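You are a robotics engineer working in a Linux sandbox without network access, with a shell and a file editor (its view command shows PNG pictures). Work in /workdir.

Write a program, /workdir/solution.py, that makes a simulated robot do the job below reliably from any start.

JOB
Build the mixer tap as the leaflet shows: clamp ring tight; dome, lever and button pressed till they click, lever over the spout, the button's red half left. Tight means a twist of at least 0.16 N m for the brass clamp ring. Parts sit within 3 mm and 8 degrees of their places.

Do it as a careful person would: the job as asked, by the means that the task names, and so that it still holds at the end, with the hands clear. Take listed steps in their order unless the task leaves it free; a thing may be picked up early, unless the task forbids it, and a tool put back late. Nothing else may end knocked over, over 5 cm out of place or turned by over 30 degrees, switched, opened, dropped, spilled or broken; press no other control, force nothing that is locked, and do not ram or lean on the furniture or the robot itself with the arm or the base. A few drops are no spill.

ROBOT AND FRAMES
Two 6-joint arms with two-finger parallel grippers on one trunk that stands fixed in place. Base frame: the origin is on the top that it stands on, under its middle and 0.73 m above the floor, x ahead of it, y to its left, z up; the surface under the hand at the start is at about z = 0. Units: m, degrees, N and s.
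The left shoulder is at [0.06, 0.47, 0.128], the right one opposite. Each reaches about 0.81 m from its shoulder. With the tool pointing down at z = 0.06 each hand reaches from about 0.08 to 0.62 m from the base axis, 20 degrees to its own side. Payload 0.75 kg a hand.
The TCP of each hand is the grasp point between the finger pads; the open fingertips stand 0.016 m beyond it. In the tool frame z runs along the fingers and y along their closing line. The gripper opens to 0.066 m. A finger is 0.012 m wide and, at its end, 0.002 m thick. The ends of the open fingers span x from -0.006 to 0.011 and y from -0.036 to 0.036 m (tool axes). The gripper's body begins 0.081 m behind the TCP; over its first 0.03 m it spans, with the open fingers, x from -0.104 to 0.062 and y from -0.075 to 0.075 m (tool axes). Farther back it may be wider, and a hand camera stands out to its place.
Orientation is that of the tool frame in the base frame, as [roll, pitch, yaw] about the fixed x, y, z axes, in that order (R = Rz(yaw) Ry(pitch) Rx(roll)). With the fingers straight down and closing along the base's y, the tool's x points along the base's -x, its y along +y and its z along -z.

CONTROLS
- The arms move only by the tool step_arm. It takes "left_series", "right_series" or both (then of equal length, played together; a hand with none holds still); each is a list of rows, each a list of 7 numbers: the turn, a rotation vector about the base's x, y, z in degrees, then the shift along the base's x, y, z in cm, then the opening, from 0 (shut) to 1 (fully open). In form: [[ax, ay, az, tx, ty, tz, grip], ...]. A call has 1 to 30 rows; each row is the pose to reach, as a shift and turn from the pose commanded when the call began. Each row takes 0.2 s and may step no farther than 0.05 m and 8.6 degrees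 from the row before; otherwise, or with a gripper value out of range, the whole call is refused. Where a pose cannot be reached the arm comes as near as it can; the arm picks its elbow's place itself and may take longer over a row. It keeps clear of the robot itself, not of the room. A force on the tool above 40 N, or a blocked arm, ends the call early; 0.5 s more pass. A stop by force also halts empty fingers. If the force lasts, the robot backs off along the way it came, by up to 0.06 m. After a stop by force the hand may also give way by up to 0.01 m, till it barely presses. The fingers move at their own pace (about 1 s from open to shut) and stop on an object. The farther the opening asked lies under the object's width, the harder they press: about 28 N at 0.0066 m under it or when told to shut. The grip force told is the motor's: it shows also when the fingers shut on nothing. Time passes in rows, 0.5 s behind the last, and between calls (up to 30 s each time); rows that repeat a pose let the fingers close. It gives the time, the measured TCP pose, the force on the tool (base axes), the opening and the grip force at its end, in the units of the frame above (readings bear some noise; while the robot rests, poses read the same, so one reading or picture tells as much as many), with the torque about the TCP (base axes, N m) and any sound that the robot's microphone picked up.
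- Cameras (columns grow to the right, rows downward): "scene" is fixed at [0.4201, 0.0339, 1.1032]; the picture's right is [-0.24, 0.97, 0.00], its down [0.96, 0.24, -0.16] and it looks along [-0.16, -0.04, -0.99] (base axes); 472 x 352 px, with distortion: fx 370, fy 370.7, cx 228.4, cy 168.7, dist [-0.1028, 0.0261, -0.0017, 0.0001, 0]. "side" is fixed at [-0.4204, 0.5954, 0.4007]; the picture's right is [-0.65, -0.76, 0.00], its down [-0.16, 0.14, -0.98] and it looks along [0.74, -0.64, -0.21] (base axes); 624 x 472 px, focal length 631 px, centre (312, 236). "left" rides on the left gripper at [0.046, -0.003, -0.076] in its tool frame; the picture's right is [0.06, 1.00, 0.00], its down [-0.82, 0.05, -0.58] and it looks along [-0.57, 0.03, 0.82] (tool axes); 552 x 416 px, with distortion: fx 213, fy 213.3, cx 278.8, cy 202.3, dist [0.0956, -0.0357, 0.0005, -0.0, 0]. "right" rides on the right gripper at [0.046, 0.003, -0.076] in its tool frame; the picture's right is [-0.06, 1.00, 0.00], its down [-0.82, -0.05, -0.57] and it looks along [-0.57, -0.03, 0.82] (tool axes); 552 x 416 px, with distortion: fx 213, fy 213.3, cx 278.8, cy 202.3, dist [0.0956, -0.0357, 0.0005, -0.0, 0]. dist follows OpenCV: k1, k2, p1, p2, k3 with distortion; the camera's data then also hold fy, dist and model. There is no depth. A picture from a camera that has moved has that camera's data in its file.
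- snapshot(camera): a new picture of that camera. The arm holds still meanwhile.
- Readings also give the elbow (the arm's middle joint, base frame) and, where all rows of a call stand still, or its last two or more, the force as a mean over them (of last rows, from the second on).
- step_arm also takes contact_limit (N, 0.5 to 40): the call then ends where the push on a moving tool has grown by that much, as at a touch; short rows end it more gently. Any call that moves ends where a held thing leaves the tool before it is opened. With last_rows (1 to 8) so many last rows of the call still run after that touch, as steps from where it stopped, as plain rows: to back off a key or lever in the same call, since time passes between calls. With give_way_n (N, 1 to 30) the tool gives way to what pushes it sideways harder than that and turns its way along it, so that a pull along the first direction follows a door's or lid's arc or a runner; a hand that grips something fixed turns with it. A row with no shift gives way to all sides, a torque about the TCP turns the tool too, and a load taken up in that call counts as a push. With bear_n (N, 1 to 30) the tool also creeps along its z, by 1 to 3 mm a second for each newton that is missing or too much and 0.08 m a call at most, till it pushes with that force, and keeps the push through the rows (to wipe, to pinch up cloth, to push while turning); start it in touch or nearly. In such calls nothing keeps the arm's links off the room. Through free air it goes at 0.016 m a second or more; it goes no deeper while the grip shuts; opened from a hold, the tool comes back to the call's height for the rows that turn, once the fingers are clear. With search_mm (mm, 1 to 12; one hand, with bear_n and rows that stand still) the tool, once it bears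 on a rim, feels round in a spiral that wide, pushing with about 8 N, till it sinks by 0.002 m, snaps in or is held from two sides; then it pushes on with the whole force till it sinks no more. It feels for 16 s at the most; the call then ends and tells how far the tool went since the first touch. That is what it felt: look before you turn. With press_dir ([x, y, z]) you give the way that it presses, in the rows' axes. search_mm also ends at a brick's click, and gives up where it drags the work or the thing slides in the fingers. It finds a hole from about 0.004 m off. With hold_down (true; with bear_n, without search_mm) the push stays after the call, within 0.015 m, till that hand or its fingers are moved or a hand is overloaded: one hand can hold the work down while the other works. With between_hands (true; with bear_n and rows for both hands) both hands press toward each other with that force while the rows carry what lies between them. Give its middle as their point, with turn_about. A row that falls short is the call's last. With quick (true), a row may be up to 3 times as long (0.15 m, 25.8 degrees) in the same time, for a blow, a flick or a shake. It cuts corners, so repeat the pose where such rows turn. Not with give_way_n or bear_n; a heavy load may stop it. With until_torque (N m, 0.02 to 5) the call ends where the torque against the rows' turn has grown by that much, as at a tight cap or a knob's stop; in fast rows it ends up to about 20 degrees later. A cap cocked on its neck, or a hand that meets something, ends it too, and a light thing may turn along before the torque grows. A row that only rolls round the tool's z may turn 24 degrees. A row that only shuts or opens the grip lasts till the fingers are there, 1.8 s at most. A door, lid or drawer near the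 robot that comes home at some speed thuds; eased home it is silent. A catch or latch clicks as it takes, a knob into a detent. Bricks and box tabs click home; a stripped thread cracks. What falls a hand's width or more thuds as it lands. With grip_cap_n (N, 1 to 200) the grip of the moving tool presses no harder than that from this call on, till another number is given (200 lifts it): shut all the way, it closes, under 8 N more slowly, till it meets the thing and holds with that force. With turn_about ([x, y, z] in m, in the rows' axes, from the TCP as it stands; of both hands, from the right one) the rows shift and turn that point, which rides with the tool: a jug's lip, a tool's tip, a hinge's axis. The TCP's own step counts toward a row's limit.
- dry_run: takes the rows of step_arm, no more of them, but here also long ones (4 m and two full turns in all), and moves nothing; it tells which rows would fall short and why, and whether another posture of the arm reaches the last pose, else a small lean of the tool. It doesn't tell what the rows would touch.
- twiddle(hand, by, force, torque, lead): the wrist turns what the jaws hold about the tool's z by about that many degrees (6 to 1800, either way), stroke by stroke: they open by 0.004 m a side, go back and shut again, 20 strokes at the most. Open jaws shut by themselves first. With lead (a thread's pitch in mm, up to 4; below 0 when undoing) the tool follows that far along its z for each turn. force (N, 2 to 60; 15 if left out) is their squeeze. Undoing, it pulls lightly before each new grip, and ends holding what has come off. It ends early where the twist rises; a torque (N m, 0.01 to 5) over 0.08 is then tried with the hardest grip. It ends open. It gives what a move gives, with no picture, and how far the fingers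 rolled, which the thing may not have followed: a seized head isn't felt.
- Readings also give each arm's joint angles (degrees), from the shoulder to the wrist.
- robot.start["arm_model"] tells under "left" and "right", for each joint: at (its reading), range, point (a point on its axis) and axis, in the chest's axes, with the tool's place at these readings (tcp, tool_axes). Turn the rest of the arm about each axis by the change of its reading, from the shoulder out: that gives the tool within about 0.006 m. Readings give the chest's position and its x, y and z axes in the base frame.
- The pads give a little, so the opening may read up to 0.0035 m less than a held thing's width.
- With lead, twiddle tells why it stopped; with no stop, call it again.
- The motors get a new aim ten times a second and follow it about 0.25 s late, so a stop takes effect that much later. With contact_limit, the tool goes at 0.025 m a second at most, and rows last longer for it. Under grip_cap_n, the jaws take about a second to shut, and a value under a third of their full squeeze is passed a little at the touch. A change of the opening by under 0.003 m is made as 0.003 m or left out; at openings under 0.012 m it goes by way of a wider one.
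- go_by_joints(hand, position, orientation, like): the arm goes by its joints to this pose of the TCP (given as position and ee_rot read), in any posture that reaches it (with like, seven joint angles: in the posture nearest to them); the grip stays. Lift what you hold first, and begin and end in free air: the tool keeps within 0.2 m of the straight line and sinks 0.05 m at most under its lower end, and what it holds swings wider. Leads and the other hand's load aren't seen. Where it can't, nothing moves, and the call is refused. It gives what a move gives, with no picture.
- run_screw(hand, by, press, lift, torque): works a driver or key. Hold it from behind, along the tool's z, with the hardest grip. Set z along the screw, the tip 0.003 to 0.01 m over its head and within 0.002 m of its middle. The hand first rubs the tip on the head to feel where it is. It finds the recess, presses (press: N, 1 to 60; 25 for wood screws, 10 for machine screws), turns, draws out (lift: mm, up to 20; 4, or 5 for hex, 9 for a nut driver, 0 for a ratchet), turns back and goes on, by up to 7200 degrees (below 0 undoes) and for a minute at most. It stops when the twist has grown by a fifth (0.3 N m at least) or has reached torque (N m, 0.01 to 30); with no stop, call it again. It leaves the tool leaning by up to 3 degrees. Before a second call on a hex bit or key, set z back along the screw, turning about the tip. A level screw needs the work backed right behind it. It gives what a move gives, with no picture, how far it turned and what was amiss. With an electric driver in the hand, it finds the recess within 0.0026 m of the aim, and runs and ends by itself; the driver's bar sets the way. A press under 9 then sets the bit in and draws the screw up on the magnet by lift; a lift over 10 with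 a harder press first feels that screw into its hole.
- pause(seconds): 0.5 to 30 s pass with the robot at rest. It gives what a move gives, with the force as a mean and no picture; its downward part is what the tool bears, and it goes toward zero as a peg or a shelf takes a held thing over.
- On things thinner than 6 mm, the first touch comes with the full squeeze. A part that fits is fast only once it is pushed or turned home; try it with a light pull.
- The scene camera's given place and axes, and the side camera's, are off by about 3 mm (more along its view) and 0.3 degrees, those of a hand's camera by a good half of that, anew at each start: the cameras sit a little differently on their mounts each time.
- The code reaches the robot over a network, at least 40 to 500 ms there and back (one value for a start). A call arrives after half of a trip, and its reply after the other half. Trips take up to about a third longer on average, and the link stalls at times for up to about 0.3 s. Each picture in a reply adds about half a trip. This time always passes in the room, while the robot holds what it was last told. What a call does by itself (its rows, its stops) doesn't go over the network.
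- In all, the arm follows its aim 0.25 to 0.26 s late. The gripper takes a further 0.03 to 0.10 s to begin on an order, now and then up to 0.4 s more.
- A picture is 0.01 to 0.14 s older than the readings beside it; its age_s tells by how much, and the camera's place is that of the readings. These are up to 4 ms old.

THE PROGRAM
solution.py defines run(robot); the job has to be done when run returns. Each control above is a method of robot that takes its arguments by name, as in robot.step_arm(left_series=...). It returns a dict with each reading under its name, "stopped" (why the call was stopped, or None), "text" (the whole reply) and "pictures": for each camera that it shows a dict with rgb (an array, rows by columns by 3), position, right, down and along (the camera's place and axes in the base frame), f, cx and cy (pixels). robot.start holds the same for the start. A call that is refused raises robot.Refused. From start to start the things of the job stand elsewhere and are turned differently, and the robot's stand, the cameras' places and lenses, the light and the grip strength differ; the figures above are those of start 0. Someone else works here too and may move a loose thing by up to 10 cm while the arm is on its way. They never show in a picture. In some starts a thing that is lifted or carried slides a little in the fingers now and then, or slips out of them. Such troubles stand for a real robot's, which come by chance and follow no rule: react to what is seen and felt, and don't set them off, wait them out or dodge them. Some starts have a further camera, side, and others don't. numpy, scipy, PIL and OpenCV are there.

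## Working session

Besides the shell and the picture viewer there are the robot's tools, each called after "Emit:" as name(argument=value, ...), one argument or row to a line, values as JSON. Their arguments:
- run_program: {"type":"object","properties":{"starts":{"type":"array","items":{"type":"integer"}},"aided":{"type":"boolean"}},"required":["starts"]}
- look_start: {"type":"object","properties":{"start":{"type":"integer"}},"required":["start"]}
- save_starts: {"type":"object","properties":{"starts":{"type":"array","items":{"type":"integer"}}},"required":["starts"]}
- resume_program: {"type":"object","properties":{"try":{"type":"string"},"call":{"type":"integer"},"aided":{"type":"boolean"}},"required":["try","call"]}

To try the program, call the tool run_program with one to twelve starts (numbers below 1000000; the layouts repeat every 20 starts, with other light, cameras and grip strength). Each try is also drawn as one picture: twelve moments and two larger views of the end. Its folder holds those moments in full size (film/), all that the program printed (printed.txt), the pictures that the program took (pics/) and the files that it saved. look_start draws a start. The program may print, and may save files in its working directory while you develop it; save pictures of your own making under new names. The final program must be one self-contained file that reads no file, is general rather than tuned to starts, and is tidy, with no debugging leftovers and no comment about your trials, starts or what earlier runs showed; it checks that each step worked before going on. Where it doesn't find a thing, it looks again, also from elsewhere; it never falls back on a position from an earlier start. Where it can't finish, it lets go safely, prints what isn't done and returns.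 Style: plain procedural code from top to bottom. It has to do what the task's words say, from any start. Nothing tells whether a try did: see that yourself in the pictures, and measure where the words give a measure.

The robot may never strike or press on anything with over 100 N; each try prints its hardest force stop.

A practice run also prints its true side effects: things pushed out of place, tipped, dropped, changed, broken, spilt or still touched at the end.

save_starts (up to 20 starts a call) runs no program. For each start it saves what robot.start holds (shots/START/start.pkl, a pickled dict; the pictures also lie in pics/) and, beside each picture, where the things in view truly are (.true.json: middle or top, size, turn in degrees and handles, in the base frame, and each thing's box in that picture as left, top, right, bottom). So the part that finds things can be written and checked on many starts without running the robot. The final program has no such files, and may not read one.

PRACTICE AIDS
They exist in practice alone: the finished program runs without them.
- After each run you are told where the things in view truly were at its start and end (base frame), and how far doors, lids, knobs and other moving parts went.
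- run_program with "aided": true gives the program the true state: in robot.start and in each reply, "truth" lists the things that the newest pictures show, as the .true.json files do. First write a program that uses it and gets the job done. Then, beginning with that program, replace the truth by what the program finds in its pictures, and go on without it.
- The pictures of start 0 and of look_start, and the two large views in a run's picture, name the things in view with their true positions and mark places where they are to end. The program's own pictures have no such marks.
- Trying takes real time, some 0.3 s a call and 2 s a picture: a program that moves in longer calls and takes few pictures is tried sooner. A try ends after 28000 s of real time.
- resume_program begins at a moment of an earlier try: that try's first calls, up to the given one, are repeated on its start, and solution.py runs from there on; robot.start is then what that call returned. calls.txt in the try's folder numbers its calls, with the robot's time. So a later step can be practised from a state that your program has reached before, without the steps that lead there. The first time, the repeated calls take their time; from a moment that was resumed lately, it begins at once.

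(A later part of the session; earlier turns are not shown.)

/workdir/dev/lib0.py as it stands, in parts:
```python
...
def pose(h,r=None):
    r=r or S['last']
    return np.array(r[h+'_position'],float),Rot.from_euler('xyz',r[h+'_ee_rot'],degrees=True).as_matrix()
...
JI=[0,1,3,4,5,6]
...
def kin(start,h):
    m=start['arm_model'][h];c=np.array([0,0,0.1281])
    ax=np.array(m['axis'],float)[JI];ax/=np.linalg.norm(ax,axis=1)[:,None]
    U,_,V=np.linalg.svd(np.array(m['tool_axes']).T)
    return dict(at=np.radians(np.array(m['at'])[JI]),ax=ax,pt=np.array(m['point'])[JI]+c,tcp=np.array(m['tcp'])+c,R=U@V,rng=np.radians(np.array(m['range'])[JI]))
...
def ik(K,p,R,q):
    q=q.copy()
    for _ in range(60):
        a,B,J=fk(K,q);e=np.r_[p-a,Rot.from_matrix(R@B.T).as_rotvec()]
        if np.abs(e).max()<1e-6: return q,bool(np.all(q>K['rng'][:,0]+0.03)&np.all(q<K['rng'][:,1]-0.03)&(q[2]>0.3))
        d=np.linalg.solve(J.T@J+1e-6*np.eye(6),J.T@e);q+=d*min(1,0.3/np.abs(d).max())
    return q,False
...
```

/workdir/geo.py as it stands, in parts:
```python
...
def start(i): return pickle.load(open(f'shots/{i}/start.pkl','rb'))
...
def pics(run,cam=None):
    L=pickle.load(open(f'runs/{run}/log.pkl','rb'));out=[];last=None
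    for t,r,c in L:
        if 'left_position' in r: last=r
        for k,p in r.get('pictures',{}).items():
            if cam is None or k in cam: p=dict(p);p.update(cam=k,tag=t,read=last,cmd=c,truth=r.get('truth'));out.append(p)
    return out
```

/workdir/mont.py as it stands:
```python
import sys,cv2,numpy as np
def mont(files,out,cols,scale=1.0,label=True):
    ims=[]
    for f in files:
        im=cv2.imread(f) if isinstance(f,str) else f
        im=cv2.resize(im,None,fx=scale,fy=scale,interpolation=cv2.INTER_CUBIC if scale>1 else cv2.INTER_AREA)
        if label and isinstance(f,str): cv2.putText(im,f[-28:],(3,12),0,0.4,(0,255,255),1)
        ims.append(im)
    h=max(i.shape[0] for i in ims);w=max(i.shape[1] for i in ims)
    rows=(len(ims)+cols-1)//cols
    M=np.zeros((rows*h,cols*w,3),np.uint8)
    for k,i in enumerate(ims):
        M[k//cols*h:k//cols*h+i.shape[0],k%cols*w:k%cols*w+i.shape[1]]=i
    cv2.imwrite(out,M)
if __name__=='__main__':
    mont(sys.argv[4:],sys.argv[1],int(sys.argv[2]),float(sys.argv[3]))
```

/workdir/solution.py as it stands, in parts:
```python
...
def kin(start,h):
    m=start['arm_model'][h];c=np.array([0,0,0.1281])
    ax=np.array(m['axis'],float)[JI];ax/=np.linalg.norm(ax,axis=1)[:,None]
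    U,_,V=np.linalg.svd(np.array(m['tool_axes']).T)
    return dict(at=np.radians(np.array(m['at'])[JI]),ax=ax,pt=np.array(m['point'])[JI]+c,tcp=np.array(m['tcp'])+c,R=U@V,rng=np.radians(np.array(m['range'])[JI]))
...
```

Emit:
run_program(
  starts=[0,1,13],
  aided=true,
)

```text
start 0: the program ran to its end; ended at 364 s after 264 calls; force stops 0; side effects: none; picture: runs/004_start0/film.png
truly, at the start (base frame, m): rubber foot seal middle [0.458, -0.016, 0.004], turned 137.0 degrees; tap cartridge middle [0.458, 0.241, 0.031], turned -145.0 degrees; red limiter ring middle [0.373, 0.17, 0.005], turned -56.0 degrees; pop-up waste rod middle [0.415, -0.2, 0.049], turned -90.0 degrees; brass clamp ring middle [0.213, 0.379, 0.01], turned -87.0 degrees; chrome dome middle [0.246, -0.185, 0.018], turned -20.0 degrees; tap lever middle [0.348, -0.364, 0.015], turned -176.0 degrees; hot and cold button middle [0.415, -0.29, 0.007], turned 70.0 degrees; mixer tap leaflet middle [0.612, 0.02, 0.133], turned -87.0 degrees
truly, at the end (base frame, m): rubber foot seal middle [0.458, -0.016, 0.004], turned 137.0 degrees; tap cartridge middle [0.458, 0.241, 0.031], turned -145.0 degrees; red limiter ring middle [0.373, 0.17, 0.005], turned -56.0 degrees; pop-up waste rod middle [0.415, -0.2, 0.049], turned -90.0 degrees; brass clamp ring middle [0.213, 0.379, 0.01], turned -87.0 degrees; chrome dome middle [0.246, -0.185, 0.018], turned -20.0 degrees; tap lever middle [0.348, -0.364, 0.015], turned -176.0 degrees; hot and cold button middle [0.415, -0.29, 0.007], turned 70.0 degrees

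start 1: the program ran to its end; ended at 364 s after 264 calls; force stops 0; side effects: none; picture: runs/004_start1/film.png
truly, at the start (base frame, m): rubber foot seal middle [0.534, 0.051, 0.004], turned 113.0 degrees; tap cartridge middle [0.348, 0.382, 0.031], turned 97.0 degrees; red limiter ring middle [0.075, 0.178, 0.005], turned 116.0 degrees; pop-up waste rod middle [0.465, -0.15, 0.049], turned -90.0 degrees; brass clamp ring middle [0.298, 0.276, 0.01], turned -21.0 degrees; chrome dome middle [0.318, -0.115, 0.018], turned 9.0 degrees; tap lever middle [0.466, -0.287, 0.015], turned 71.0 degrees; hot and cold button middle [0.473, -0.094, 0.007], turned -167.0 degrees; mixer tap leaflet middle [0.68, 0.062, 0.133], turned -92.0 degrees
truly, at the end (base frame, m): rubber foot seal middle [0.534, 0.051, 0.004], turned 113.0 degrees; tap cartridge middle [0.348, 0.382, 0.031], turned 97.0 degrees; red limiter ring middle [0.075, 0.178, 0.005], turned 116.0 degrees; pop-up waste rod middle [0.465, -0.15, 0.049], turned -90.0 degrees; brass clamp ring middle [0.298, 0.276, 0.01], turned -21.0 degrees; chrome dome middle [0.318, -0.115, 0.018], turned 9.0 degrees; tap lever middle [0.466, -0.287, 0.015], turned 71.0 degrees; hot and cold button middle [0.473, -0.094, 0.007], turned -167.0 degrees

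start 13: the program ran to its end; ended at 357 s after 264 calls; force stops 0; side effects: none; picture: runs/004_start13/film.png
truly, at the start (base frame, m): rubber foot seal middle [0.374, 0.374, 0.004], turned 131.0 degrees; tap cartridge middle [0.519, 0.362, 0.031], turned 46.0 degrees; red limiter ring middle [0.171, 0.11, 0.005], turned -132.0 degrees; pop-up waste rod middle [0.465, -0.15, 0.049], turned -90.0 degrees; brass clamp ring middle [0.351, 0.229, 0.01], turned 93.0 degrees; chrome dome middle [0.227, -0.046, 0.018], turned 13.0 degrees; tap lever middle [0.467, -0.294, 0.015], turned -77.0 degrees; hot and cold button middle [0.508, 0.012, 0.007], turned -163.0 degrees; mixer tap leaflet middle [0.691, -0.066, 0.133], turned -88.0 degrees
truly, at the end (base frame, m): rubber foot seal middle [0.374, 0.374, 0.004], turned 131.0 degrees; tap cartridge middle [0.519, 0.362, 0.031], turned 46.0 degrees; red limiter ring middle [0.171, 0.11, 0.005], turned -132.0 degrees; pop-up waste rod middle [0.465, -0.15, 0.049], turned -90.0 degrees; brass clamp ring middle [0.351, 0.229, 0.01], turned 93.0 degrees; chrome dome middle [0.227, -0.046, 0.018], turned 13.0 degrees; tap lever middle [0.467, -0.294, 0.015], turned -77.0 degrees; hot and cold button middle [0.508, 0.012, 0.007], turned -163.0 degrees
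```

```bash
cd /workdir; python3 -c "import matplotlib; print(matplotlib.__version__)"; ls runs; cat > fr2.py <<'E'
from geo import *
import sys
sys.path.insert(0,'dev')
from lib0 import kin,fk,ik,JI,pose
from scipy.optimize import least_squares
np.set_printoptions(suppress=True,precision=2,linewidth=220,sign=' ')
def grav(K,q):
    a=q[1]+np.radians(11.3);b=np.radians(90)-q[1]-q[2]; c=b-q[4]
    return np.sin(a),np.cos(b)
for st in (0,1,13):
  s=start(st);L=pickle.load(open(f'runs/004_start{st}/log.pkl','rb'))
  for h in('left','right'):
    K=kin(s,h);rows=[];qp=np.radians(np.array(s[h+'_joint angles'])[JI])
    for t,r,c in L:
        q=np.radians(np.array(r[h+'_joint angles'])[JI])
        if h in t: rows.append((t,q,q-qp,c[h],r))
        qp=q
    B=[r for r in rows if r[0].startswith('big')]
    def qc(r,x): return ik(K,r[3]['p']+x[:3]/1000,r[3]['R']@Rot.from_rotvec(x[3:6],degrees=True).as_matrix(),r[1])[0]
    def sag(q,x):
        a,b=grav(K,q);return np.array([0,x[12]*a+x[13]*b,x[14]*b,0,x[15],0])
    def res(x): return np.concatenate([(np.degrees(r[1]-qc(r,x))+x[6:12]*np.sign(r[2])-sag(r[1],x))*((np.abs(r[2])>.05)|(np.arange(6)==3)) for r in B]+[x*1e-3])
    o=least_squares(res,np.zeros(16),loss='soft_l1',f_scale=.05);x=o.x
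    print(st,h,'p0',x[:3],'R0',x[3:6],'play',x[6:12],'sag',x[12:],'res',np.abs(o.fun[:-16].reshape(-1,6)).mean(0),np.array(s[h+'_position'])*1000+x[:3])
    if st==0:
      for j in range(6):
        A=[r for r in rows if r[0]==f'stair {h} {j}']
        print(j,np.array([np.degrees(r[1]-qc(r,x))[j]-sag(r[1],x)[j] for r in A]))
E
python3 fr2.py
```

```text
002_start0
003_start0
003_start4
004_start0
004_start1
004_start13
0 left p0 [-0.2   0.48  5.04] R0 [ 0.16  0.07  0.17] play [ 0.12  0.69  0.56 -0.06  0.27  0.15] sag [ 0.97  0.32  0.45  0.04] res [ 0.11  0.13  0.1   0.06  0.1   0.18] [ 297.2   191.58  264.94]
0 [ 0.03  0.23  0.13  0.43  0.43  0.13  0.33  0.43  0.13  0.43  0.34  0.03 -0.27 -0.17  0.03 -0.17 -0.17]
1 [-0.53 -0.24  0.05  0.35  0.64  0.94  1.13  1.23  1.23  0.93  1.22  0.93  0.64  0.34  0.05 -0.25 -0.25]
2 [-0.4   0.    0.31  0.22  0.12  0.03  0.14  0.05  0.25  0.26 -0.03 -0.34 -0.65 -0.76 -0.66 -0.57 -0.57]
3 [-0.47 -0.07  0.03  0.03  0.23  0.23  0.43 -0.07  0.03  0.13  0.23 -0.17 -0.37 -0.67 -0.37 -0.07 -0.07]
4 [ 0.24  0.34  0.24  0.54  0.64  0.64  0.04  0.34  0.14  0.44  0.54  0.14 -0.16 -0.06  0.14 -0.06 -0.06]
5 [-0.06  0.24  0.04  0.34  0.34  0.24  0.14  0.44  0.34  0.34  0.24 -0.06  0.04 -0.16 -0.26 -0.46 -0.16]
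0 right p0 [-1.26 -1.75 10.93] R0 [-0.2  -0.05 -0.21] play [ 0.1   0.48  0.43 -0.03  0.23  0.15] sag [ 0.6   0.46  0.79 -0.25] res [ 0.08  0.09  0.19  0.05  0.09  0.1 ] [344.04 -76.65 269.23]
0 [ 0.05  0.26  0.26  0.36  0.26  0.06  0.26  0.06  0.17  0.07  0.27 -0.03 -0.13 -0.14  0.16 -0.14 -0.14]
1 [-0.66 -0.18  0.11  0.4   0.68  0.97  1.26  1.25  1.04  1.23  1.32  1.03  0.74  0.45  0.17 -0.12 -0.12]
2 [-0.45 -0.14  0.18  0.49  0.41 -0.08  0.04 -0.15  0.07  0.28 -0.2  -0.42 -0.63 -0.55 -0.56 -0.38 -0.38]
3 [-0.29  0.01  0.31  0.01  0.31  0.31  0.21  0.21  0.21  0.21  0.21 -0.09 -0.19 -0.29 -0.39 -0.39 -0.39]
4 [-0.56 -0.16  0.14  0.44  0.35  0.25  0.55 -0.05  0.25  0.05  0.25 -0.05 -0.05 -0.35 -0.35 -0.55 -0.45]
5 [-0.08  0.22  0.12  0.12  0.42  0.42  0.32  0.32  0.42  0.22  0.22 -0.08  0.02 -0.28 -0.38 -0.18 -0.18]
1 left p0 [ 0.04  1.34  1.27] R0 [ 0.08  0.03  0.11] play [ 0.06  0.28  0.29 -0.08  0.1   0.3 ] sag [ 0.67  0.47 -0.68  1.04] res [ 0.16  0.2   0.25  0.05  0.1   0.17] [ 307.84  174.44  260.97]
1 right p0 [-2.33 -3.56  7.27] R0 [-0.15 -0.03 -0.36] play [ 0.23  0.46  0.35 -0.07  0.15  0.23] sag [ 0.64  0.82 -0.21  0.34] res [ 0.14  0.16  0.31  0.05  0.13  0.19] [337.37 -96.96 265.97]
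13 left p0 [-0.1   0.72  5.79] R0 [-0.01 -0.04  0.  ] play [ 0.16  0.69  0.54 -0.06  0.2   0.21] sag [ 0.89  0.44  0.52 -0.09] res [ 0.11  0.16  0.18  0.06  0.1   0.13] [ 361.9   328.52  266.49]
13 right p0 [-1.05 -2.31  9.16] R0 [-0.35 -0.24 -0.21] play [ 0.16  0.58  0.36 -0.    0.13  0.23] sag [ 0.86  0.39  0.31  0.08] res [ 0.13  0.1   0.25  0.08  0.13  0.17] [346.35 -66.01 268.66]Traceback (most recent call last):
  File "<string>", line 1, in <module>
    import matplotlib; print(matplotlib.__version__)
    ^^^^^^^^^^^^^^^^^
ModuleNotFoundError: No module named 'matplotlib'
```

```bash
cd /workdir; cat > fr3.py <<'E'
from geo import *
import sys
sys.path.insert(0,'dev')
from lib0 import kin,fk,ik,JI,pose
np.set_printoptions(suppress=True,precision=1,linewidth=220,sign=' ',floatmode='fixed')
L=pickle.load(open(f'runs/004_start0/log.pkl','rb'));h='left';tp=0
for t,r,c in L:
    if t in('stair left 0','stair left 1','stair left 4'):
        p,R=pose(h,r)
        print(t[-1],'%.1f'%(r['time_s']-tp),c[h]['p']*1000,(p-c[h]['p'])*1000,np.array(r[h+'_joint angles'])[JI],np.array(r[h+'_contact_force']))
        last=r
    tp=r['time_s']
print({l.split(':')[0] for t,r,c in L for l in r['text'].split('\n')})
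E
python3 fr3.py
```

```text
0 0.8 [ 258.9   44.6  170.0] [-0.8  2.8 -1.3] [ 64.9  22.6  70.0   0.0  88.3  63.3] [-2.2  4.2 -1.2]
0 0.8 [ 261.2   45.7  170.0] [-2.4  1.7 -1.8] [ 64.8  22.7  69.9   0.0  88.4  63.1] [-1.3  3.7 -1.8]
0 0.9 [ 263.4   46.8  170.0] [-2.0  2.1 -1.0] [ 64.4  22.7  69.7   0.1  88.6  63.1] [-2.9  3.9 -1.5]
0 0.8 [ 265.6   47.8  170.0] [-3.4  1.2 -1.4] [ 64.4  22.8  69.7   0.0  88.6  63.2] [-0.9  2.0 -0.3]
0 0.8 [ 267.8   48.9  170.0] [-3.5  1.1 -1.1] [64.1 22.8 69.7 -0.1 88.6 63.2] [-0.9  2.6 -0.8]
0 0.9 [ 270.0   50.0  170.0] [-1.8  1.6 -1.8] [ 63.5  22.9  69.6   0.0  88.6  63.2] [-2.0  4.4 -2.0]
0 0.8 [ 272.2   51.1  170.0] [-2.8  1.3 -1.5] [63.4 22.9 69.6 -0.1 88.7 63.2] [-2.0  3.7 -0.7]
0 0.8 [ 274.4   52.2  170.0] [-3.7  0.9 -1.1] [63.2 22.9 69.5 -0.1 88.7 63.2] [-2.4  2.8 -1.5]
0 0.9 [ 276.6   53.4  170.0] [-1.4  1.7 -1.0] [ 62.6  22.9  69.5   0.0  88.7  63.2] [-1.9  2.3 -0.2]
0 0.8 [ 278.7   54.5  170.0] [-3.0  0.9 -1.0] [62.6 22.9 69.5 -0.1 88.7 63.3] [-1.8  2.6 -0.9]
0 0.8 [ 280.9   55.6  170.0] [-2.3  1.3 -1.1] [62.2 22.9 69.5 -0.1 88.7 63.3] [-1.1  0.4 -0.6]
0 0.9 [ 278.7   54.5  170.0] [-0.1  2.4 -1.1] [62.2 22.9 69.5 -0.1 88.7 63.3] [-0.6  1.3 -0.3]
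0 0.8 [ 276.6   53.4  170.0] [ 1.5  3.3 -1.1] [ 62.2  22.9  69.5   0.0  88.7  63.2] [-1.7  3.5 -1.4]
0 0.8 [ 274.4   52.2  170.0] [ 0.7  2.8 -1.8] [ 62.6  23.0  69.5   0.0  88.7  63.2] [-1.5  4.5 -1.6]
0 0.9 [ 272.2   51.1  170.0] [ 0.0  2.4 -1.6] [63.1 23.0 69.5 -0.1 88.7 63.2] [-1.2  2.0 -0.8]
0 0.8 [ 270.0   50.0  170.0] [ 1.0  1.7 -1.7] [ 63.2  23.0  69.5   0.1  88.4  63.2] [ 1.7 -0.9  1.2]
0 2.6 [ 270.0   50.0  170.0] [ 0.9  1.6 -1.7] [ 63.2  23.0  69.5   0.1  88.4  63.2] [ 0.1 -1.6  0.7]
1 0.8 [ 270.4   49.2  157.7] [ 0.5  1.8  0.9] [ 63.3  24.1  69.5   0.1  88.4  63.2] [-0.6  1.1 -0.2]
1 0.9 [ 270.3   49.3  160.2] [ 0.2  2.0 -1.6] [ 63.3  24.1  69.5   0.1  88.6  63.2] [-0.1  2.0 -0.9]
1 0.8 [ 270.3   49.5  162.6] [ 0.1  1.1 -3.8] [ 63.4  24.1  69.5   0.1  88.4  63.3] [ 1.7 -1.8  1.0]
1 0.8 [ 270.2   49.6  165.1] [ 0.1  1.1 -6.3] [ 63.4  24.1  69.5   0.1  88.5  63.3] [-0.1  1.0  0.1]
1 0.9 [ 270.1   49.8  167.5] [ 0.3  0.8 -8.7] [ 63.4  24.1  69.5   0.1  88.4  63.3] [ 1.7 -3.8  0.8]
1 0.8 [ 270.0   50.0  170.0] [  0.2   0.9 -11.2] [ 63.4  24.1  69.5   0.1  88.5  63.3] [ 0.5 -0.2 -0.9]
1 0.8 [ 269.9   50.2  172.5] [  0.4   0.7 -12.0] [ 63.4  24.0  69.5   0.1  88.5  63.3] [ 1.3 -2.7  0.2]
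1 0.9 [ 269.8   50.4  174.9] [  0.2   0.8 -13.3] [ 63.4  23.8  69.5   0.1  88.6  63.3] [ 1.2 -1.2 -1.0]
1 0.8 [ 269.7   50.6  177.4] [  0.0   0.7 -13.7] [ 63.4  23.5  69.5   0.1  88.7  63.3] [ 0.4 -0.9 -1.6]
1 0.8 [ 269.6   50.9  179.8] [ -0.1   1.0 -11.1] [ 63.4  22.9  69.5   0.1  88.7  63.3] [ 0.9 -2.9  0.4]
1 0.9 [ 269.4   51.1  182.3] [ -0.0   1.0 -13.1] [ 63.4  22.9  69.5   0.1  88.7  63.3] [ 0.9 -1.2 -2.5]
1 0.8 [ 269.6   50.9  179.8] [ -0.2   1.2 -10.6] [ 63.4  22.9  69.5   0.1  88.7  63.3] [ 0.4 -2.2 -0.8]
1 0.8 [ 269.7   50.6  177.4] [-0.3  1.4 -8.2] [ 63.4  22.9  69.5   0.1  88.7  63.3] [ 0.0 -0.8 -1.4]
1 0.9 [ 269.8   50.4  174.9] [-0.1  1.0 -5.7] [ 63.4  22.9  69.5   0.1  88.5  63.3] [ 0.7 -0.7  0.4]
1 0.8 [ 269.9   50.2  172.5] [-0.1  1.3 -3.3] [ 63.4  22.9  69.5   0.1  88.5  63.3] [ 0.5 -1.3 -0.8]
1 0.8 [ 270.0   50.0  170.0] [ 0.0  1.6 -0.8] [ 63.4  22.9  69.5   0.0  88.5  63.3] [ 0.9 -1.2  0.9]
1 2.6 [ 270.0   50.0  170.0] [ 0.0  1.6 -0.8] [ 63.4  22.9  69.5   0.0  88.5  63.3] [ 0.7 -0.8  1.3]
4 0.9 [ 267.7   54.7  170.1] [-1.3  1.5 -1.2] [ 63.4  22.9  69.6   0.1  90.1  63.4] [-1.8  4.0 -2.1]
4 0.8 [ 268.1   53.7  170.0] [-1.4  1.9 -1.1] [ 63.4  22.9  69.6   0.1  89.9  63.4] [-0.2 -0.1  1.7]
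4 0.8 [ 268.6   52.8  170.0] [-1.1  2.0 -1.0] [ 63.4  22.9  69.6   0.0  89.5  63.4] [ 0.9 -0.2  0.3]
4 0.9 [ 269.1   51.9  170.0] [-1.6  2.8 -1.0] [ 63.4  22.9  69.6   0.0  89.5  63.4] [-2.5  2.7  0.1]
4 0.8 [ 269.5   50.9  170.0] [-1.5  3.1 -1.3] [ 63.4  22.9  69.6   0.0  89.3  63.4] [-0.7  2.2 -0.3]
4 0.8 [ 270.0   50.0  170.0] [-1.5  3.3 -1.2] [ 63.4  22.9  69.6   0.0  89.0  63.4] [-0.9  1.2  0.1]
4 1.1 [ 270.5   49.1  170.0] [-0.4  1.3 -1.4] [ 63.4  22.9  69.6   0.0  88.1  63.4] [ 0.8 -1.4  1.3]
4 0.8 [ 270.9   48.1  170.0] [-1.1  2.1 -1.4] [ 63.4  22.9  69.6   0.1  88.1  63.4] [ 0.4  0.5  0.1]
4 0.9 [ 271.4   47.2  170.0] [-1.0  1.6 -1.7] [ 63.4  22.9  69.6   0.0  87.6  63.4] [ 0.8 -1.2  0.6]
4 0.9 [ 271.9   46.3  170.0] [-1.5  2.5 -1.7] [ 63.4  22.9  69.6   0.0  87.6  63.4] [-1.3  1.9 -0.9]
4 0.8 [ 272.3   45.3  170.1] [-1.5  3.0 -1.5] [ 63.4  22.9  69.6   0.0  87.4  63.4] [-1.0  0.3 -0.2]
4 0.8 [ 271.9   46.3  170.0] [-0.8  1.6 -1.4] [ 63.4  22.9  69.6   0.0  87.3  63.4] [-0.1 -1.5  1.3]
4 0.8 [ 271.4   47.2  170.0] [-0.9  0.5 -1.5] [ 63.4  22.9  69.6   0.1  87.3  63.4] [ 0.4 -1.6  0.5]
4 0.9 [ 270.9   48.1  170.0] [-0.7  0.8 -1.7] [ 63.4  22.9  69.6   0.1  87.7  63.3] [-0.1  0.9  0.1]
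4 0.8 [ 270.5   49.1  170.0] [-1.3  1.3 -1.5] [ 63.4  22.9  69.6   0.1  88.2  63.3] [-0.3  1.0 -1.1]
4 0.9 [ 270.0   50.0  170.0] [-0.9  0.7 -1.5] [ 63.4  22.9  69.6   0.1  88.3  63.3] [-0.2 -2.1  1.1]
4 2.6 [ 270.0   50.0  170.0] [-0.9  0.7 -1.5] [ 63.4  22.9  69.6   0.1  88.3  63.3] [ 0.9 -0.7  0.2]
{'left_ee_rot', 'left_width', 'left_contact_force', 'left_grip_force', "right joints allow a turn about the tool's z of", 'left_mean force', 'right_torque', 'right_width', 'left_position', 'left_elbow', 'right_elbow', 'time_s', 'right_mean force', 'chest position', 'right_grip_force', 'chest axes', 'left_torque', 'right_position', 'right_ee_rot', 'right_contact_force', "left joints allow a turn about the tool's z of", 'left_joint angles', 'right_joint angles'}
```

```bash
cd /workdir; python3 -c "
from geo import *
for i in range(0,20,3):
    s=start(i);print(s['arm_model']['left']['point'][:2],s['arm_model']['right']['point'][:2],s['chest position'],s['left_ee_rot'],s['right_ee_rot'],s['left_width'])
"
cat > dev/a_core.py <<'E'
"""Builds the mixer tap: seal, cartridge, clamp ring, dome, limiter ring, lever, button, rod.

Lengths are in metres and poses are 4 x 4 matrices. Each arm first calibrates itself against the
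tap's board, so that a "pose" below is where the hand truly is, not where its motors read it.
"""
import cv2
import numpy as np
from scipy import ndimage
from scipy.spatial.transform import Rotation

MM = 0.001
DEG = np.pi / 180
DOWN = np.diag([-1.0, 1.0, -1.0, 1.0])


# ---------------------------------------------------------------- geometry

def shift(x=0.0, y=0.0, z=0.0):
    pose = np.eye(4)
    pose[:3, 3] = x, y, z
    return pose


def turn(vector):
    pose = np.eye(4)
    pose[:3, :3] = cv2.Rodrigues(np.array(vector, float))[0]
    return pose


def spin(angle):
    return turn([0, 0, angle])


def inverse(pose):
    return np.linalg.inv(pose)


def apply(pose, points):
    return np.asarray(points) @ pose[:3, :3].T + pose[:3, 3]


def nudged(pose, step):
    """The pose shifted by step[:3] and turned about its own origin by step[3:]."""
    out = turn(step[3:]) @ pose
    out[:3, 3] = pose[:3, 3] + step[:3]
    return out


def difference(pose, start):
    """The step that nudges start into pose."""
    vector = Rotation.from_matrix(pose[:3, :3] @ start[:3, :3].T).as_rotvec()
    return np.r_[pose[:3, 3] - start[:3, 3], vector]


def wrapped(angle, period=2 * np.pi):
    return (angle + period / 2) % period - period / 2


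def heading(pose):
    """The turn about the vertical, of an upright part or of a hand that points down."""
    return np.arctan2(-pose[0, 1], pose[1, 1])


def lean(pose):
    return np.arccos(min(1.0, abs(pose[2, 2])))


def hand_down(point, yaw):
    return shift(*point) @ spin(yaw) @ DOWN


# ---------------------------------------------------------------- the arms' kinematics

JOINTS = [0, 1, 3, 4, 5, 6]
PLAY = np.array([0.15, 0.55, 0.42, 0.2, 0.2, 0.2]) * DEG   # how far a moving joint trails its aim
# What an arm calibrates, with the spread expected: joint offsets (6), bending of shoulder and
# elbow (2), the camera's place on the hand (6), and the tap's x, y and turn (3).
SPREAD = np.r_[np.array([0.5, 0.4, 0.6, 1.5, 1.5, 2.5, 0.3, 0.3]) * DEG,
               [2 * MM] * 3, [0.2 * DEG] * 3, 6 * MM, 6 * MM, 0.5 * DEG]


def new_arm(robot, name):
    start = robot.start
    model = start["arm_model"][name]
    chest = np.array(start["chest position"])
    axes = np.array(model["axis"], float)[JOINTS]
    home = shift(*(chest + model["tcp"]))
    home[:3, :3] = Rotation.from_matrix(np.array(model["tool_axes"]).T).as_matrix()
    arm = dict(robot=robot, name=name, side=1 if name == "left" else -1, home=home,
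               axes=axes / np.linalg.norm(axes, axis=1)[:, None],
               points=np.array(model["point"])[JOINTS] + chest,
               at=np.array(model["at"])[JOINTS] * DEG,
               limits=np.array(model["range"])[JOINTS] * DEG,
               lag=np.zeros(6), grip=1.0, fix=np.zeros(len(SPREAD)), doubt=np.diag(SPREAD ** 2),
               sightings=[], finger_fix=None)
    take_readings(arm, start)
    arm["mount"] = inverse(arm["read"]) @ stated_pose(start["pictures"][name])
    return arm


def take_readings(arm, reply):
    name = arm["name"]
    arm["read"] = shift(*reply[name + "_position"])
    arm["read"][:3, :3] = Rotation.from_euler("xyz", reply[name + "_ee_rot"], degrees=True).as_matrix()
    arm["joints"] = np.array(reply[name + "_joint angles"])[JOINTS] * DEG
    arm["width"] = reply[name + "_width"]
    arm["force"] = np.array(reply[name + "_contact_force"])


def forward(arm, joints):
    """The tool's pose at these joint angles, and its Jacobian."""
    chain, axes, points = np.eye(4), [], []
    for axis, point, angle in zip(arm["axes"], arm["points"], joints - arm["at"]):
        axes.append(chain[:3, :3] @ axis)
        points.append(apply(chain, point))
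        link = turn(axis * angle)
        link[:3, 3] = point - link[:3, :3] @ point
        chain = chain @ link
    tool = chain @ arm["home"]
    return tool, np.hstack([np.cross(axes, tool[:3, 3] - points), axes]).T


def solve_joints(arm, pose, joints):
    """The joint angles for a pose, found from a guess; None where there are none."""
    for _ in range(25):
        tool, jacobian = forward(arm, joints)
        error = difference(pose, tool)
        if np.abs(error).max() < 1e-5:
            return joints
        step = np.linalg.solve(jacobian.T @ jacobian + 1e-7 * np.eye(6), jacobian.T @ error)
        joints = joints + step * min(1.0, 0.5 / np.abs(step).max())
    return None


def reach_out(joints):
    """How level the upper arm and the forearm lie, which is what bends them."""
    return np.sin(joints[1] + 11.3 * DEG), np.sin(joints[1] + joints[2])


def joint_error(joints, fix):
    upper, fore = reach_out(joints)
    return fix[:6] + [0, fix[6] * upper, fix[7] * fore, 0, 0, 0]


def sag(joints):
    upper, fore = reach_out(joints)
    return np.array([0, 0.8 * upper + 0.45 * fore, 0.45 * fore, 0, 0, 0]) * DEG


def true_pose(arm, read=None, joints=None, fix=None):
    """Where the tool truly is at a reading (the newest, if none is given)."""
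    read = arm["read"] if read is None else read
    joints = arm["joints"] if joints is None else joints
    fix = arm["fix"] if fix is None else fix
    bent = forward(arm, joints + joint_error(joints, fix))[0]
    return bent @ inverse(forward(arm, joints)[0]) @ read


def joints_for(arm, pose, margin=4 * DEG):
    """The joint readings that put the tool truly at this pose; None if it is out of reach."""
    away = apply(pose, [0, 0, -0.2]) - arm["points"][1]
    swing = -arm["side"] * np.arctan2(away[1], away[0])
    roll = wrapped(swing + arm["side"] * heading(pose))
    joints = solve_joints(arm, pose, np.array([swing, 0.4, 1.2, 0.0, 1.55, roll]))
    if joints is None:
        return None
    joints = joints - joint_error(joints, arm["fix"])
    joints[5] = wrapped(joints[5])
    low, high = arm["limits"].T
    return joints if np.all(joints > low + margin) and np.all(joints < high - margin) else None


# ---------------------------------------------------------------- moving

def play_rows(arm, steps, **options):
    """Sends steps (shift and turn from the present aim) to the arm."""
    rows = [[*map(float, step[3:] / DEG), *map(float, step[:3] * 100), float(arm["grip"])]
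            for step in np.array(steps, float)]
    reply = arm["robot"].step_arm(**{arm["name"] + "_series": rows}, **options)
    take_readings(arm, reply)
    return reply


def cut_short(reply):
    return bool(reply["stopped"]) or "out of reach" in reply["text"]


def fine_joints(arm):
    """The joint angles worked out from the pose, which is read more finely than they are."""
    joints = solve_joints(arm, arm["read"], arm["joints"])
    return arm["joints"] if joints is None else joints


def way_between(arm, first, last, count):
    """Poses from one posture to another, on an arc round the shoulder."""
    centre = arm["points"][0] * [1, 1, 0]
    ends = np.array([forward(arm, joints)[0][:3, 3] for joints in (first, last)]) - centre
    radii = np.hypot(ends[:, 0], ends[:, 1])
    angles = np.unwrap(np.arctan2(ends[:, 1], ends[:, 0]))
    poses = []
    for part in np.linspace(0, 1, count + 1):
        blend = np.array([1 - part, part])
        radius, angle = blend @ radii, blend @ angles
        pose = forward(arm, blend @ [first, last])[0]
        pose[:3, 3] = centre + [radius * np.cos(angle), radius * np.sin(angle), blend @ ends[:, 2]]
        poses.append(pose)
    return poses


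def drive(arm, goal, pace=0.03, **options):
    """Takes the joints to these readings, aiming past them by their play and sag."""
    before = fine_joints(arm)
    moving = np.abs(goal - before) > 0.04 * DEG
    first = before + arm["lag"] - sag(before)
    last = np.where(moving, goal + PLAY * np.sign(goal - before) - sag(goal), first)
    sample = way_between(arm, first, last, 8)
    legs = np.array([difference(b, a) for a, b in zip(sample, sample[1:])])
    count = 1 + int(8 * max(np.linalg.norm(legs[:, :3], axis=1).max() / pace,
                            np.linalg.norm(legs[:, 3:], axis=1).max() / (8 * DEG)))
    poses = way_between(arm, first, last, count)
    for begin in range(0, count, 30):
        reply = play_rows(arm, [difference(pose, poses[begin]) for pose in poses[begin + 1:begin + 31]],
                          **options)
        if cut_short(reply):
            arm["lag"] = np.zeros(6)
            return reply
    after = fine_joints(arm)
    lag = last + sag(after) - after
    trailing = PLAY * np.sign(after - before)
    arm["lag"] = np.where(np.abs(after - before) > 2 * DEG,
                          np.clip(lag, trailing - 0.1 * DEG, trailing + 0.1 * DEG),
                          np.clip(lag, -PLAY - 0.1 * DEG, PLAY + 0.1 * DEG))
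    return reply


def move(arm, pose, pace=0.03, **options):
    """Moves the tool to a pose in one go; tells whether it got through."""
    goal = joints_for(arm, pose, 2 * DEG)
    return goal is not None and not cut_short(drive(arm, goal, pace, **options))


def set_grip(arm, width, **options):
    arm["grip"] = float(np.clip(width / 0.066, 0, 1))
    return play_rows(arm, np.zeros((2, 6)), **options)


# ---------------------------------------------------------------- cameras

def stated_pose(picture):
    pose = shift(*picture["position"])
    axes = np.array([picture["right"], picture["down"], picture["along"]], float)
    pose[:3, :3] = Rotation.from_matrix(axes.T).as_matrix()
    return pose


def as_view(picture):
    return dict(rgb=np.asarray(picture["rgb"], np.float32), pose=stated_pose(picture),
                focal=np.array([picture["f"], picture.get("fy", picture["f"])]),
                centre=np.array([picture["cx"], picture["cy"]]) - 0.5,
                dist=np.array(picture.get("dist", np.zeros(5)), float))


def camera_pose(arm, view, fix):
    return true_pose(arm, view["read"], view["joints"], fix) @ nudged(arm["mount"], fix[8:14])


def hand_view(arm, picture):
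    view = as_view(picture)
    view.update(read=view["pose"] @ inverse(arm["mount"]), joints=arm["joints"], width=arm["width"])
    place_view(arm, view)
    return view


def place_view(arm, view, pose=None):
    view["pose"] = camera_pose(arm, view, arm["fix"]) if pose is None else pose
    view["tool"] = view["pose"] @ inverse(nudged(arm["mount"], arm["fix"][8:14]))


def look(arm):
    return hand_view(arm, arm["robot"].snapshot(camera=arm["name"])["pictures"][arm["name"]])


def project(view, points, pose=None):
    """The pixels of points; far outside the picture for those that the lens cannot see."""
    local = apply(inverse(view["pose"] if pose is None else pose), points)
    depth = np.maximum(local[..., 2], 1e-6)
    x, y = local[..., 0] / depth, local[..., 1] / depth
    k1, k2, p1, p2, k3 = view["dist"]
    square = np.minimum(x * x + y * y, 3.0)
    gain = 1 + square * (k1 + square * (k2 + square * k3))
    bent = np.stack([x * gain + 2 * p1 * x * y + p2 * (square + 2 * x * x),
                     y * gain + 2 * p2 * x * y + p1 * (square + 2 * y * y)], -1)
    return np.where((square < 3.0)[..., None], bent * view["focal"] + view["centre"], -999.0)


def sight_lines(view, pixels):
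    (fx, fy), (cx, cy) = view["focal"], view["centre"]
    matrix = np.array([[fx, 0, cx], [0, fy, cy], [0, 0, 1]])
    flat = cv2.undistortPoints(np.array(pixels, float).reshape(-1, 1, 2), matrix, view["dist"])[:, 0]
    return np.c_[flat, np.ones(len(flat))] @ view["pose"][:3, :3].T


def on_level(view, pixels, height):
    lines, origin = sight_lines(view, pixels), view["pose"][:3, 3]
    return origin + lines * (height - origin[2]) / lines[:, 2:]


def sample(image, pixels):
    """The image's values at a two-dimensional array of pixels; NaN outside it."""
    pixels = pixels.astype(np.float32)
    return cv2.remap(image, pixels[..., 0], pixels[..., 1], cv2.INTER_LINEAR,
                     borderMode=cv2.BORDER_CONSTANT, borderValue=(np.nan,) * 3)


def edge_normals(view, points, tangents, pose=None):
    pixels = project(view, points, pose)
    along = project(view, points + 1e-4 * tangents, pose) - pixels
    along /= np.linalg.norm(along, axis=1)[:, None] + 1e-12
    return pixels, np.c_[along[:, 1], -along[:, 0]]


def profiles(image, pixels, normals, reach):
    """The image along each normal, in steps of half a pixel."""
    offsets = np.arange(-reach, reach + 0.1, 0.5)
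    spots = pixels[:, None] + offsets[:, None] * normals[:, None]
    aside = np.c_[-normals[:, 1], normals[:, 0]][:, None]
    return offsets, sum(sample(image, spots + k * aside) for k in (-1, 0, 1)) / 3


def peaks(offsets, strength):
    """Where each profile is strongest, to a fraction of a step, and how strong."""
    best = np.clip(strength.argmax(1), 1, len(offsets) - 2)
    a, b, c = (strength[np.arange(len(best)), best + k] for k in (-1, 0, 1))
    return offsets[best] + 0.5 * np.clip(0.5 * (a - c) / np.minimum(a - 2 * b + c, -1e-9), -1, 1), b


def robust_step(slopes, errors, noise, reach, prior, so_far):
    """A least-squares step that disregards stray edges; also its information and residuals."""
    step = np.zeros(slopes.shape[1])
    for scale in reach * np.array([0.6, 0.4, 0.25, 0.18, 0.18]):
        weights = (1 + ((errors - slopes @ step) / max(scale, 0.6)) ** 2) ** -2.0 / noise ** 2
        information = slopes.T @ (slopes * weights[:, None])
        step = np.linalg.solve(information + prior, slopes.T @ (weights * errors) - prior @ so_far)
    return step, information, errors - slopes @ step


def segment(a, b, count):
    a, b = np.array(a, float), np.array(b, float)
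    parts = (np.arange(count) + 0.5) / count
    return np.c_[a + parts[:, None] * (b - a), np.tile((b - a) / np.linalg.norm(b - a), (count, 1))]


# ---------------------------------------------------------------- calibration on the tap's board

BOARD_X, BOARD_Y, BOARD_TOP = (-0.105, 0.065), (-0.1, 0.1), 0.018


def tap_pose(arm, fix=None):
    """The tap's frame: on its axis at table height, with the spout along -x."""
    fix = arm["fix"] if fix is None else fix
    return nudged(arm["tap"], np.r_[fix[14:16], 0, 0, 0, fix[16]])


def board_outline(eye):
    """Points and tangents of the board's outline as seen from eye, in the tap's frame."""
    (x0, x1), (y0, y1) = BOARD_X, BOARD_Y
    sides = [((x0, y0), (x1, y0), eye[1] > y0), ((x1, y0), (x1, y1), eye[0] < x1),
             ((x1, y1), (x0, y1), eye[1] < y1), ((x0, y1), (x0, y0), eye[0] > x0)]
    edges = np.vstack([segment([*a, BOARD_TOP * top], [*b, BOARD_TOP * top], 55) for a, b, top in sides])
    return edges[:, :3], edges[:, 3:]


def warmth(rgb):
    return (rgb[..., 0] - rgb[..., 2]) / (rgb[..., 0] + rgb[..., 2] + 30)


def fit_board(view, guess, doubt):
    """The camera's pose in the tap's frame from the board's edges, the information in them, the
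    pull that they exert against the guess, and how many edge points agree."""
    pose, prior = guess, np.linalg.inv(doubt)
    for stage, reach in enumerate([None, 7, 4, 3]):
        points, tangents = board_outline(pose[:3, 3])
        pixels, normals = edge_normals(view, points, tangents, pose)
        slopes = np.stack([((project(view, points, nudged(pose, step)) - pixels) * normals).sum(1) / 1e-6
                           for step in 1e-6 * np.eye(6)], 1)
        reach = reach or 40
        offsets, colour = profiles(view["rgb"], pixels, normals, reach + 4)
        warm = warmth(ndimage.uniform_filter1d(np.nan_to_num(colour), 3, 1))
        light = colour[..., :2].mean(2)
        strength = np.nan_to_num(ndimage.gaussian_filter1d(light, 1.5, 1, order=1))
        strength *= ((np.roll(warm, -6, 1) > 0.13) & (np.roll(warm, 6, 1) < np.roll(warm, -6, 1) - 0.17)
                     & (np.roll(colour[..., 2], 5, 1) > 0.42 * np.roll(colour[..., 2], -5, 1))
                     & (np.abs(offsets) <= reach))
        if stage == 0:
            broad = ndimage.gaussian_filter1d(np.clip(strength, 0, 2), 4, 1)
            tries = np.random.default_rng(0).multivariate_normal(np.zeros(6), 2 * doubt, 4000)
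            index = np.clip(np.rint((tries @ slopes.T - offsets[0]) * 2), 0, len(offsets) - 1).astype(int)
            pose = nudged(pose, tries[broad[np.arange(len(points)), index].sum(1).argmax()])
            continue
        errors, height = peaks(offsets, strength)
        seen = height > 1
        step, information, left = robust_step(slopes[seen], errors[seen], 0.6, reach, prior,
                                              difference(pose, guess))
        pose = nudged(pose, step)
    return pose, information, prior @ difference(pose, guess), int((np.abs(left) < 0.7).sum())


JITTER = np.diag(np.r_[[0.35 * MM] * 3, [0.1 * DEG] * 3] ** 2)   # what calibration leaves unexplained


def camera_at_tap(arm, view, fix):
    """The camera's pose in the tap's frame by the calibration, and its slopes."""
    def pose_at(values):
        return inverse(tap_pose(arm, values)) @ camera_pose(arm, view, values)
    pose = pose_at(fix)
    return pose, np.array([difference(pose_at(fix + step), pose) for step in 1e-5 * np.eye(len(fix))]).T / 1e-5


def learn(arm, slopes, information, pull):
    """A Kalman update of the arm's calibration."""
    arm["doubt"] = np.linalg.inv(np.linalg.inv(arm["doubt"]) + slopes.T @ information @ slopes)
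    arm["fix"] = arm["fix"] + arm["doubt"] @ slopes.T @ pull


def sight_board(arm, view, slack=1.0, calibrate=True):
    """Places the view by the board in it and improves the calibration; False if it is not seen."""
    guess, slopes = camera_at_tap(arm, view, arm["fix"])
    pose, information, pull, count = fit_board(view, guess, slopes @ arm["doubt"] @ slopes.T + JITTER * slack ** 2)
    trace("board", arm["name"], count, difference(pose, guess) / np.r_[[MM] * 3, [DEG] * 3])
    if count < 35:
        return False
    if calibrate:
        soften = np.linalg.inv(np.eye(6) + information @ JITTER)
        learn(arm, slopes, soften @ information, soften @ (information @ difference(pose, guess) + pull))
    place_view(arm, view, tap_pose(arm) @ pose)
    return True
E
cat > dev/z_dbg.py <<'E'


# ---- development only
import pickle, copy
np.set_printoptions(suppress=True, precision=2, linewidth=200)
LOG = []
VIEWS = []
TRUTH = {}
STATE = dict(calls=0, tag='')
def trace(*a):
    print('[%d]' % STATE['calls'], *[round(x, 3) if isinstance(x, float) else x for x in a])
class Spy:
    def __init__(s, robot):
        s.r = robot; s.start = robot.start; s.Refused = robot.Refused
        for t in robot.start.get('truth') or []: TRUTH[t['name']] = t
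    def __getattr__(s, n):
        def f(**k):
            r = getattr(s.r, n)(**k)
            STATE['calls'] += 1
            for t in r.get('truth') or []: TRUTH[t['name']] = t
            STATE['truth'] = r.get('truth')
            LOG.append((STATE['calls'], n, k, {a: b for a, b in r.items() if a != 'pictures'}))
            extra = [l for l in r['text'].split('\n') if not l.startswith(('time_s', 'left_', 'right_', 'chest', 'left joints', 'right joints', 'taken'))]
            if extra or r['stopped']: trace('   >>', n, r['stopped'] if not extra else '', ' | '.join(extra)[:400])
            if n == 'snapshot' and k['camera'] in ('scene', 'side'):
                VIEWS.append(dict(view=as_view(r['pictures'][k['camera']]), cam=k['camera'], call=STATE['calls'], truth=r.get('truth'), tag=STATE['tag']))
            return r
        return f
_look = look
def look(arm):
    v = _look(arm)
    VIEWS.append(dict(view=v, cam=arm['name'], call=STATE['calls'], truth=STATE['truth'], tag=STATE['tag'], arm=copy.deepcopy({k: x for k, x in arm.items() if k not in ('robot', 'other', 'room')})))
    return v
def dump():
    for v in VIEWS:
        v['view'] = {k: (x.astype(np.uint8) if k == 'rgb' else x) for k, x in v['view'].items() if k in ('rgb', 'pose', 'focal', 'centre', 'dist', 'read', 'joints', 'width', 'tool')}
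    pickle.dump(dict(log=LOG, views=VIEWS), open('log.pkl', 'wb'))
def run(robot):
    try: main(Spy(robot))
    finally: dump()
E
cat > dev/e4.py <<'E'
def main(robot):
    L,R=new_arm(robot,'left'),new_arm(robot,'right')
    rod=TRUTH['pop-up waste rod']['centre']
    for a in(L,R):
        a['tap']=shift(rod[0]-.08,rod[1]+.2,0);a['doubt'][14:,14:]*=1e-3
        move(a,hand_down([.3,a['side']*.4,.28],0))
    robot.snapshot(camera='scene')
    T0=dict(TRUTH)
    for a,names in((L,['rubber foot seal','tap cartridge','red limiter ring','brass clamp ring']),(R,['chrome dome','tap lever','hot and cold button','pop-up waste rod'])):
        s=a['side'];STATE['tag']='cal'
        for x,y,z,yaw in[(-.05,0,.24,0),(-.04,.04,.17,-60),(-.02,.05,.24,-90),(0,.03,.17,-135),(0,0,.2,-180),(-.02,.1,.16,-90)]:
            move(a,a['tap']@hand_down([x,s*y,z],s*yaw*DEG));sight_board(a,look(a));trace(a['fix']/SPREAD)
        STATE['tag']='fing'
        for w in(.05,.035,.02,0,.066): set_grip(a,w);look(a)
        for n in names:
            c=np.array(T0[n]['centre']);top=T0[n]['foot_top_z'][1];STATE['tag']=n
            move(a,hand_down([*c[:2],.18],-s*90*DEG));look(a)
            for yaw,dz,back in[(-90,.06,0),(-90,.02,0),(-90,-.0,.02),(-170,.02,0),(-170,.02,-.025),(-10,.02,0),(-10,0,0)]:
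                P=hand_down([*c[:2],max(top+dz,.028)],s*yaw*DEG)@shift(back,0,0)
                if 'lever' in n: P[2,3]=max(P[2,3],.055)
                move(a,P);look(a);trace(n,difference(true_pose(a),P)[:3]/MM,difference(true_pose(a),P)[3:]/DEG)
            move(a,hand_down([*c[:2],.18],-s*90*DEG))
        move(a,hand_down([.3,s*.4,.28],0))
E
cat dev/a_core.py dev/z_dbg.py dev/e4.py > solution.py
```

```text
[[0.06, 0.47, -0.048], [0.06, 0.47, 0.0]] [[0.06, -0.47, -0.048], [0.06, -0.47, 0.0]] [0.0001, -0.0, 0.1281] [179.3, -0.6, 179.9] [-179.1, -0.6, -179.8] 0.066
[[0.06, 0.47, -0.048], [0.06, 0.47, 0.0]] [[0.06, -0.47, -0.048], [0.06, -0.47, 0.0]] [0.0001, -0.0001, 0.1279] [179.6, -0.7, -180.0] [-179.9, -0.7, 179.8] 0.0659
[[0.06, 0.47, -0.048], [0.06, 0.47, 0.0]] [[0.06, -0.47, -0.048], [0.06, -0.47, 0.0]] [-0.0001, 0.0001, 0.128] [179.5, -0.6, 179.9] [-179.3, -0.4, -179.8] 0.066
[[0.06, 0.47, -0.048], [0.06, 0.47, 0.0]] [[0.06, -0.47, -0.048], [0.06, -0.47, 0.0]] [0.0001, -0.0, 0.128] [179.3, -0.5, 179.8] [-179.1, -0.5, -179.7] 0.066
[[0.06, 0.47, -0.048], [0.06, 0.47, 0.0]] [[0.06, -0.47, -0.048], [0.06, -0.47, 0.0]] [-0.0001, 0.0001, 0.1278] [179.4, -0.6, 179.9] [-179.3, -0.5, -179.8] 0.066
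[[0.06, 0.47, -0.048], [0.06, 0.47, 0.0]] [[0.06, -0.47, -0.048], [0.06, -0.47, 0.0]] [-0.0002, 0.0, 0.1279] [179.8, -0.7, 179.9] [-179.9, -0.7, -180.0] 0.0659
[[0.06, 0.47, -0.048], [0.06, 0.47, 0.0]] [[0.06, -0.47, -0.048], [0.06, -0.47, 0.0]] [0.0001, -0.0, 0.128] [179.6, -0.8, -180.0] [-179.2, -0.4, -179.8] 0.066
```

Emit:
run_program(
  starts=[17],
  aided=true,
)

```text
start 17: the program ran to its end; ended at 268 s after 178 calls; force stops 0; side effects: none; picture: runs/005_start17/film.png
truly, at the start (base frame, m): rubber foot seal middle [0.314, 0.337, 0.004], turned 150.0 degrees; tap cartridge middle [0.434, 0.266, 0.031], turned 114.0 degrees; red limiter ring middle [0.175, 0.103, 0.005], turned 27.0 degrees; pop-up waste rod middle [0.415, -0.2, 0.049], turned -90.0 degrees; brass clamp ring middle [0.475, 0.047, 0.01], turned 155.0 degrees; chrome dome middle [0.219, -0.243, 0.018], turned -15.0 degrees; tap lever middle [0.433, -0.32, 0.015], turned 135.0 degrees; hot and cold button middle [0.45, -0.142, 0.007], turned 60.0 degrees; mixer tap leaflet middle [0.642, 0.005, 0.133], turned -89.0 degrees
truly, at the end (base frame, m): rubber foot seal middle [0.314, 0.337, 0.004], turned 150.0 degrees; tap cartridge middle [0.434, 0.266, 0.031], turned 114.0 degrees; red limiter ring middle [0.175, 0.103, 0.005], turned 27.0 degrees; pop-up waste rod middle [0.414, -0.201, 0.049], turned -101.0 degrees; brass clamp ring middle [0.476, 0.056, 0.01], turned 150.0 degrees; chrome dome middle [0.216, -0.24, 0.018], turned -9.0 degrees; tap lever middle [0.433, -0.32, 0.015], turned 135.0 degrees; hot and cold button middle [0.45, -0.142, 0.007], turned 60.0 degrees
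93   5.51   0.99   0.45  -0.42  -0.04]
[92] [ 2.62 -0.69  0.45 -1.25 -0.96  0.74 -1.57  0.2  -0.57  0.21  0.52  0.06 -0.7   0.05  0.    0.   -0.  ]
[94] board right 200 [ 0.36 -0.48 -0.26 -0.06 -0.1  -0.05]
[94] [ 2.6  -0.49  0.34 -1.3  -1.01  0.74 -1.6   0.1  -0.19  0.28  0.51 -0.06 -0.32  0.04  0.    0.   -0.  ]
[96] board right 166 [ 0.67 -0.43 -0.58 -0.07 -0.04 -0.01]
[96] [ 2.59 -0.31  0.3  -1.33 -1.07  0.74 -1.55  0.14  0.11  0.41  0.32 -0.23 -0.4   0.04  0.    0.    0.  ]
[97] board right 167 [ 0.24 -0.08 -0.34 -0.03  0.01 -0.01]
[97] [ 2.58 -0.25  0.27 -1.34 -1.06  0.74 -1.48  0.15  0.21  0.42  0.28 -0.23 -0.52  0.04  0.   -0.    0.  ]
[99] board right 103 [-0.41 -2.04  1.13 -0.03 -0.01 -0.  ]
[99] [ 2.59 -0.8   1.04 -1.33 -1.35  0.74 -0.63  0.44  0.48  0.37 -0.96 -0.   -0.87  0.08  0.01  0.    0.  ]
[113] chrome dome [-1.43 -0.79  0.25] [-0.16 -0.    0.13]
[115] chrome dome [-1.28 -1.15 -0.42] [-0.16  0.01  0.49]
[117] chrome dome [-1.91 -1.71 -1.1 ] [-0.38  0.17  0.12]
[119] chrome dome [1.3  1.2  1.05] [ 0.21  0.47 -0.41]
[121] chrome dome [ 0.35 -1.58  1.18] [0.05 0.36 0.21]
[123] chrome dome [ 1.52  2.77 -0.73] [-0.19 -0.25  0.21]
[125] chrome dome [-0.73 -1.31  1.03] [-0.46 -0.05 -0.18]
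[130] tap lever [ 0.15 -0.2   0.59] [ 0.14 -0.01  0.12]
[132] tap lever [0.66 0.05 0.38] [ 0.04  0.09 -0.2 ]
[134] tap lever [ 0.56  0.12 -2.59] [-0.14  0.54 -0.48]
[136] tap lever [-0.96 -0.51  1.74] [0.15 0.23 0.25]
[138] tap lever [-2.68 -0.1  -1.23] [-0.27  0.69  0.33]
[140] tap lever [-1.3  -0.34  0.51] [-0.42  0.02  0.07]
[142] tap lever [ 0.29 -0.73  0.59] [-0.32 -0.05 -0.04]
[147] hot and cold button [ 0.76 -3.29  2.29] [ 0.12 -0.06  0.19]
[149] hot and cold button [ 2.39 -0.81  0.71] [-0.4   0.05 -0.24]
[151] hot and cold button [ 1.29 -3.38 -6.95] [-0.46  0.48 -0.31]
[153] hot and cold button [1.64 1.62 3.94] [ 0.77  0.21 -0.18]
[155] hot and cold button [-1.1   0.04 -4.48] [-0.07  0.57  0.26]
[157] hot and cold button [ 0.88 -0.52  4.41] [-0.52 -0.14  0.05]
[159] hot and cold button [0.56 0.09 1.15] [-0.21 -0.07 -0.02]
[164] pop-up waste rod [-0.01 -1.87  1.32] [-0.13 -0.03 -0.11]
[166] pop-up waste rod [-1.28 -0.86  1.44] [ 0.02 -0.1  -0.06]
[168] pop-up waste rod [-0.28 -0.99 -2.2 ] [-0.16  0.44 -0.11]
[170] pop-up waste rod [ 0.82 -0.03  1.96] [ 0.22 -0.2   0.11]
[172] pop-up waste rod [ 0.02  1.14 -1.62] [-0.19  0.37  0.28]
[174] pop-up waste rod [0.33 0.01 2.91] [-0.44 -0.37  0.01]
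[176] pop-up waste rod [-1.58 -0.71  2.83] [-0.53  0.24  0.01]
```

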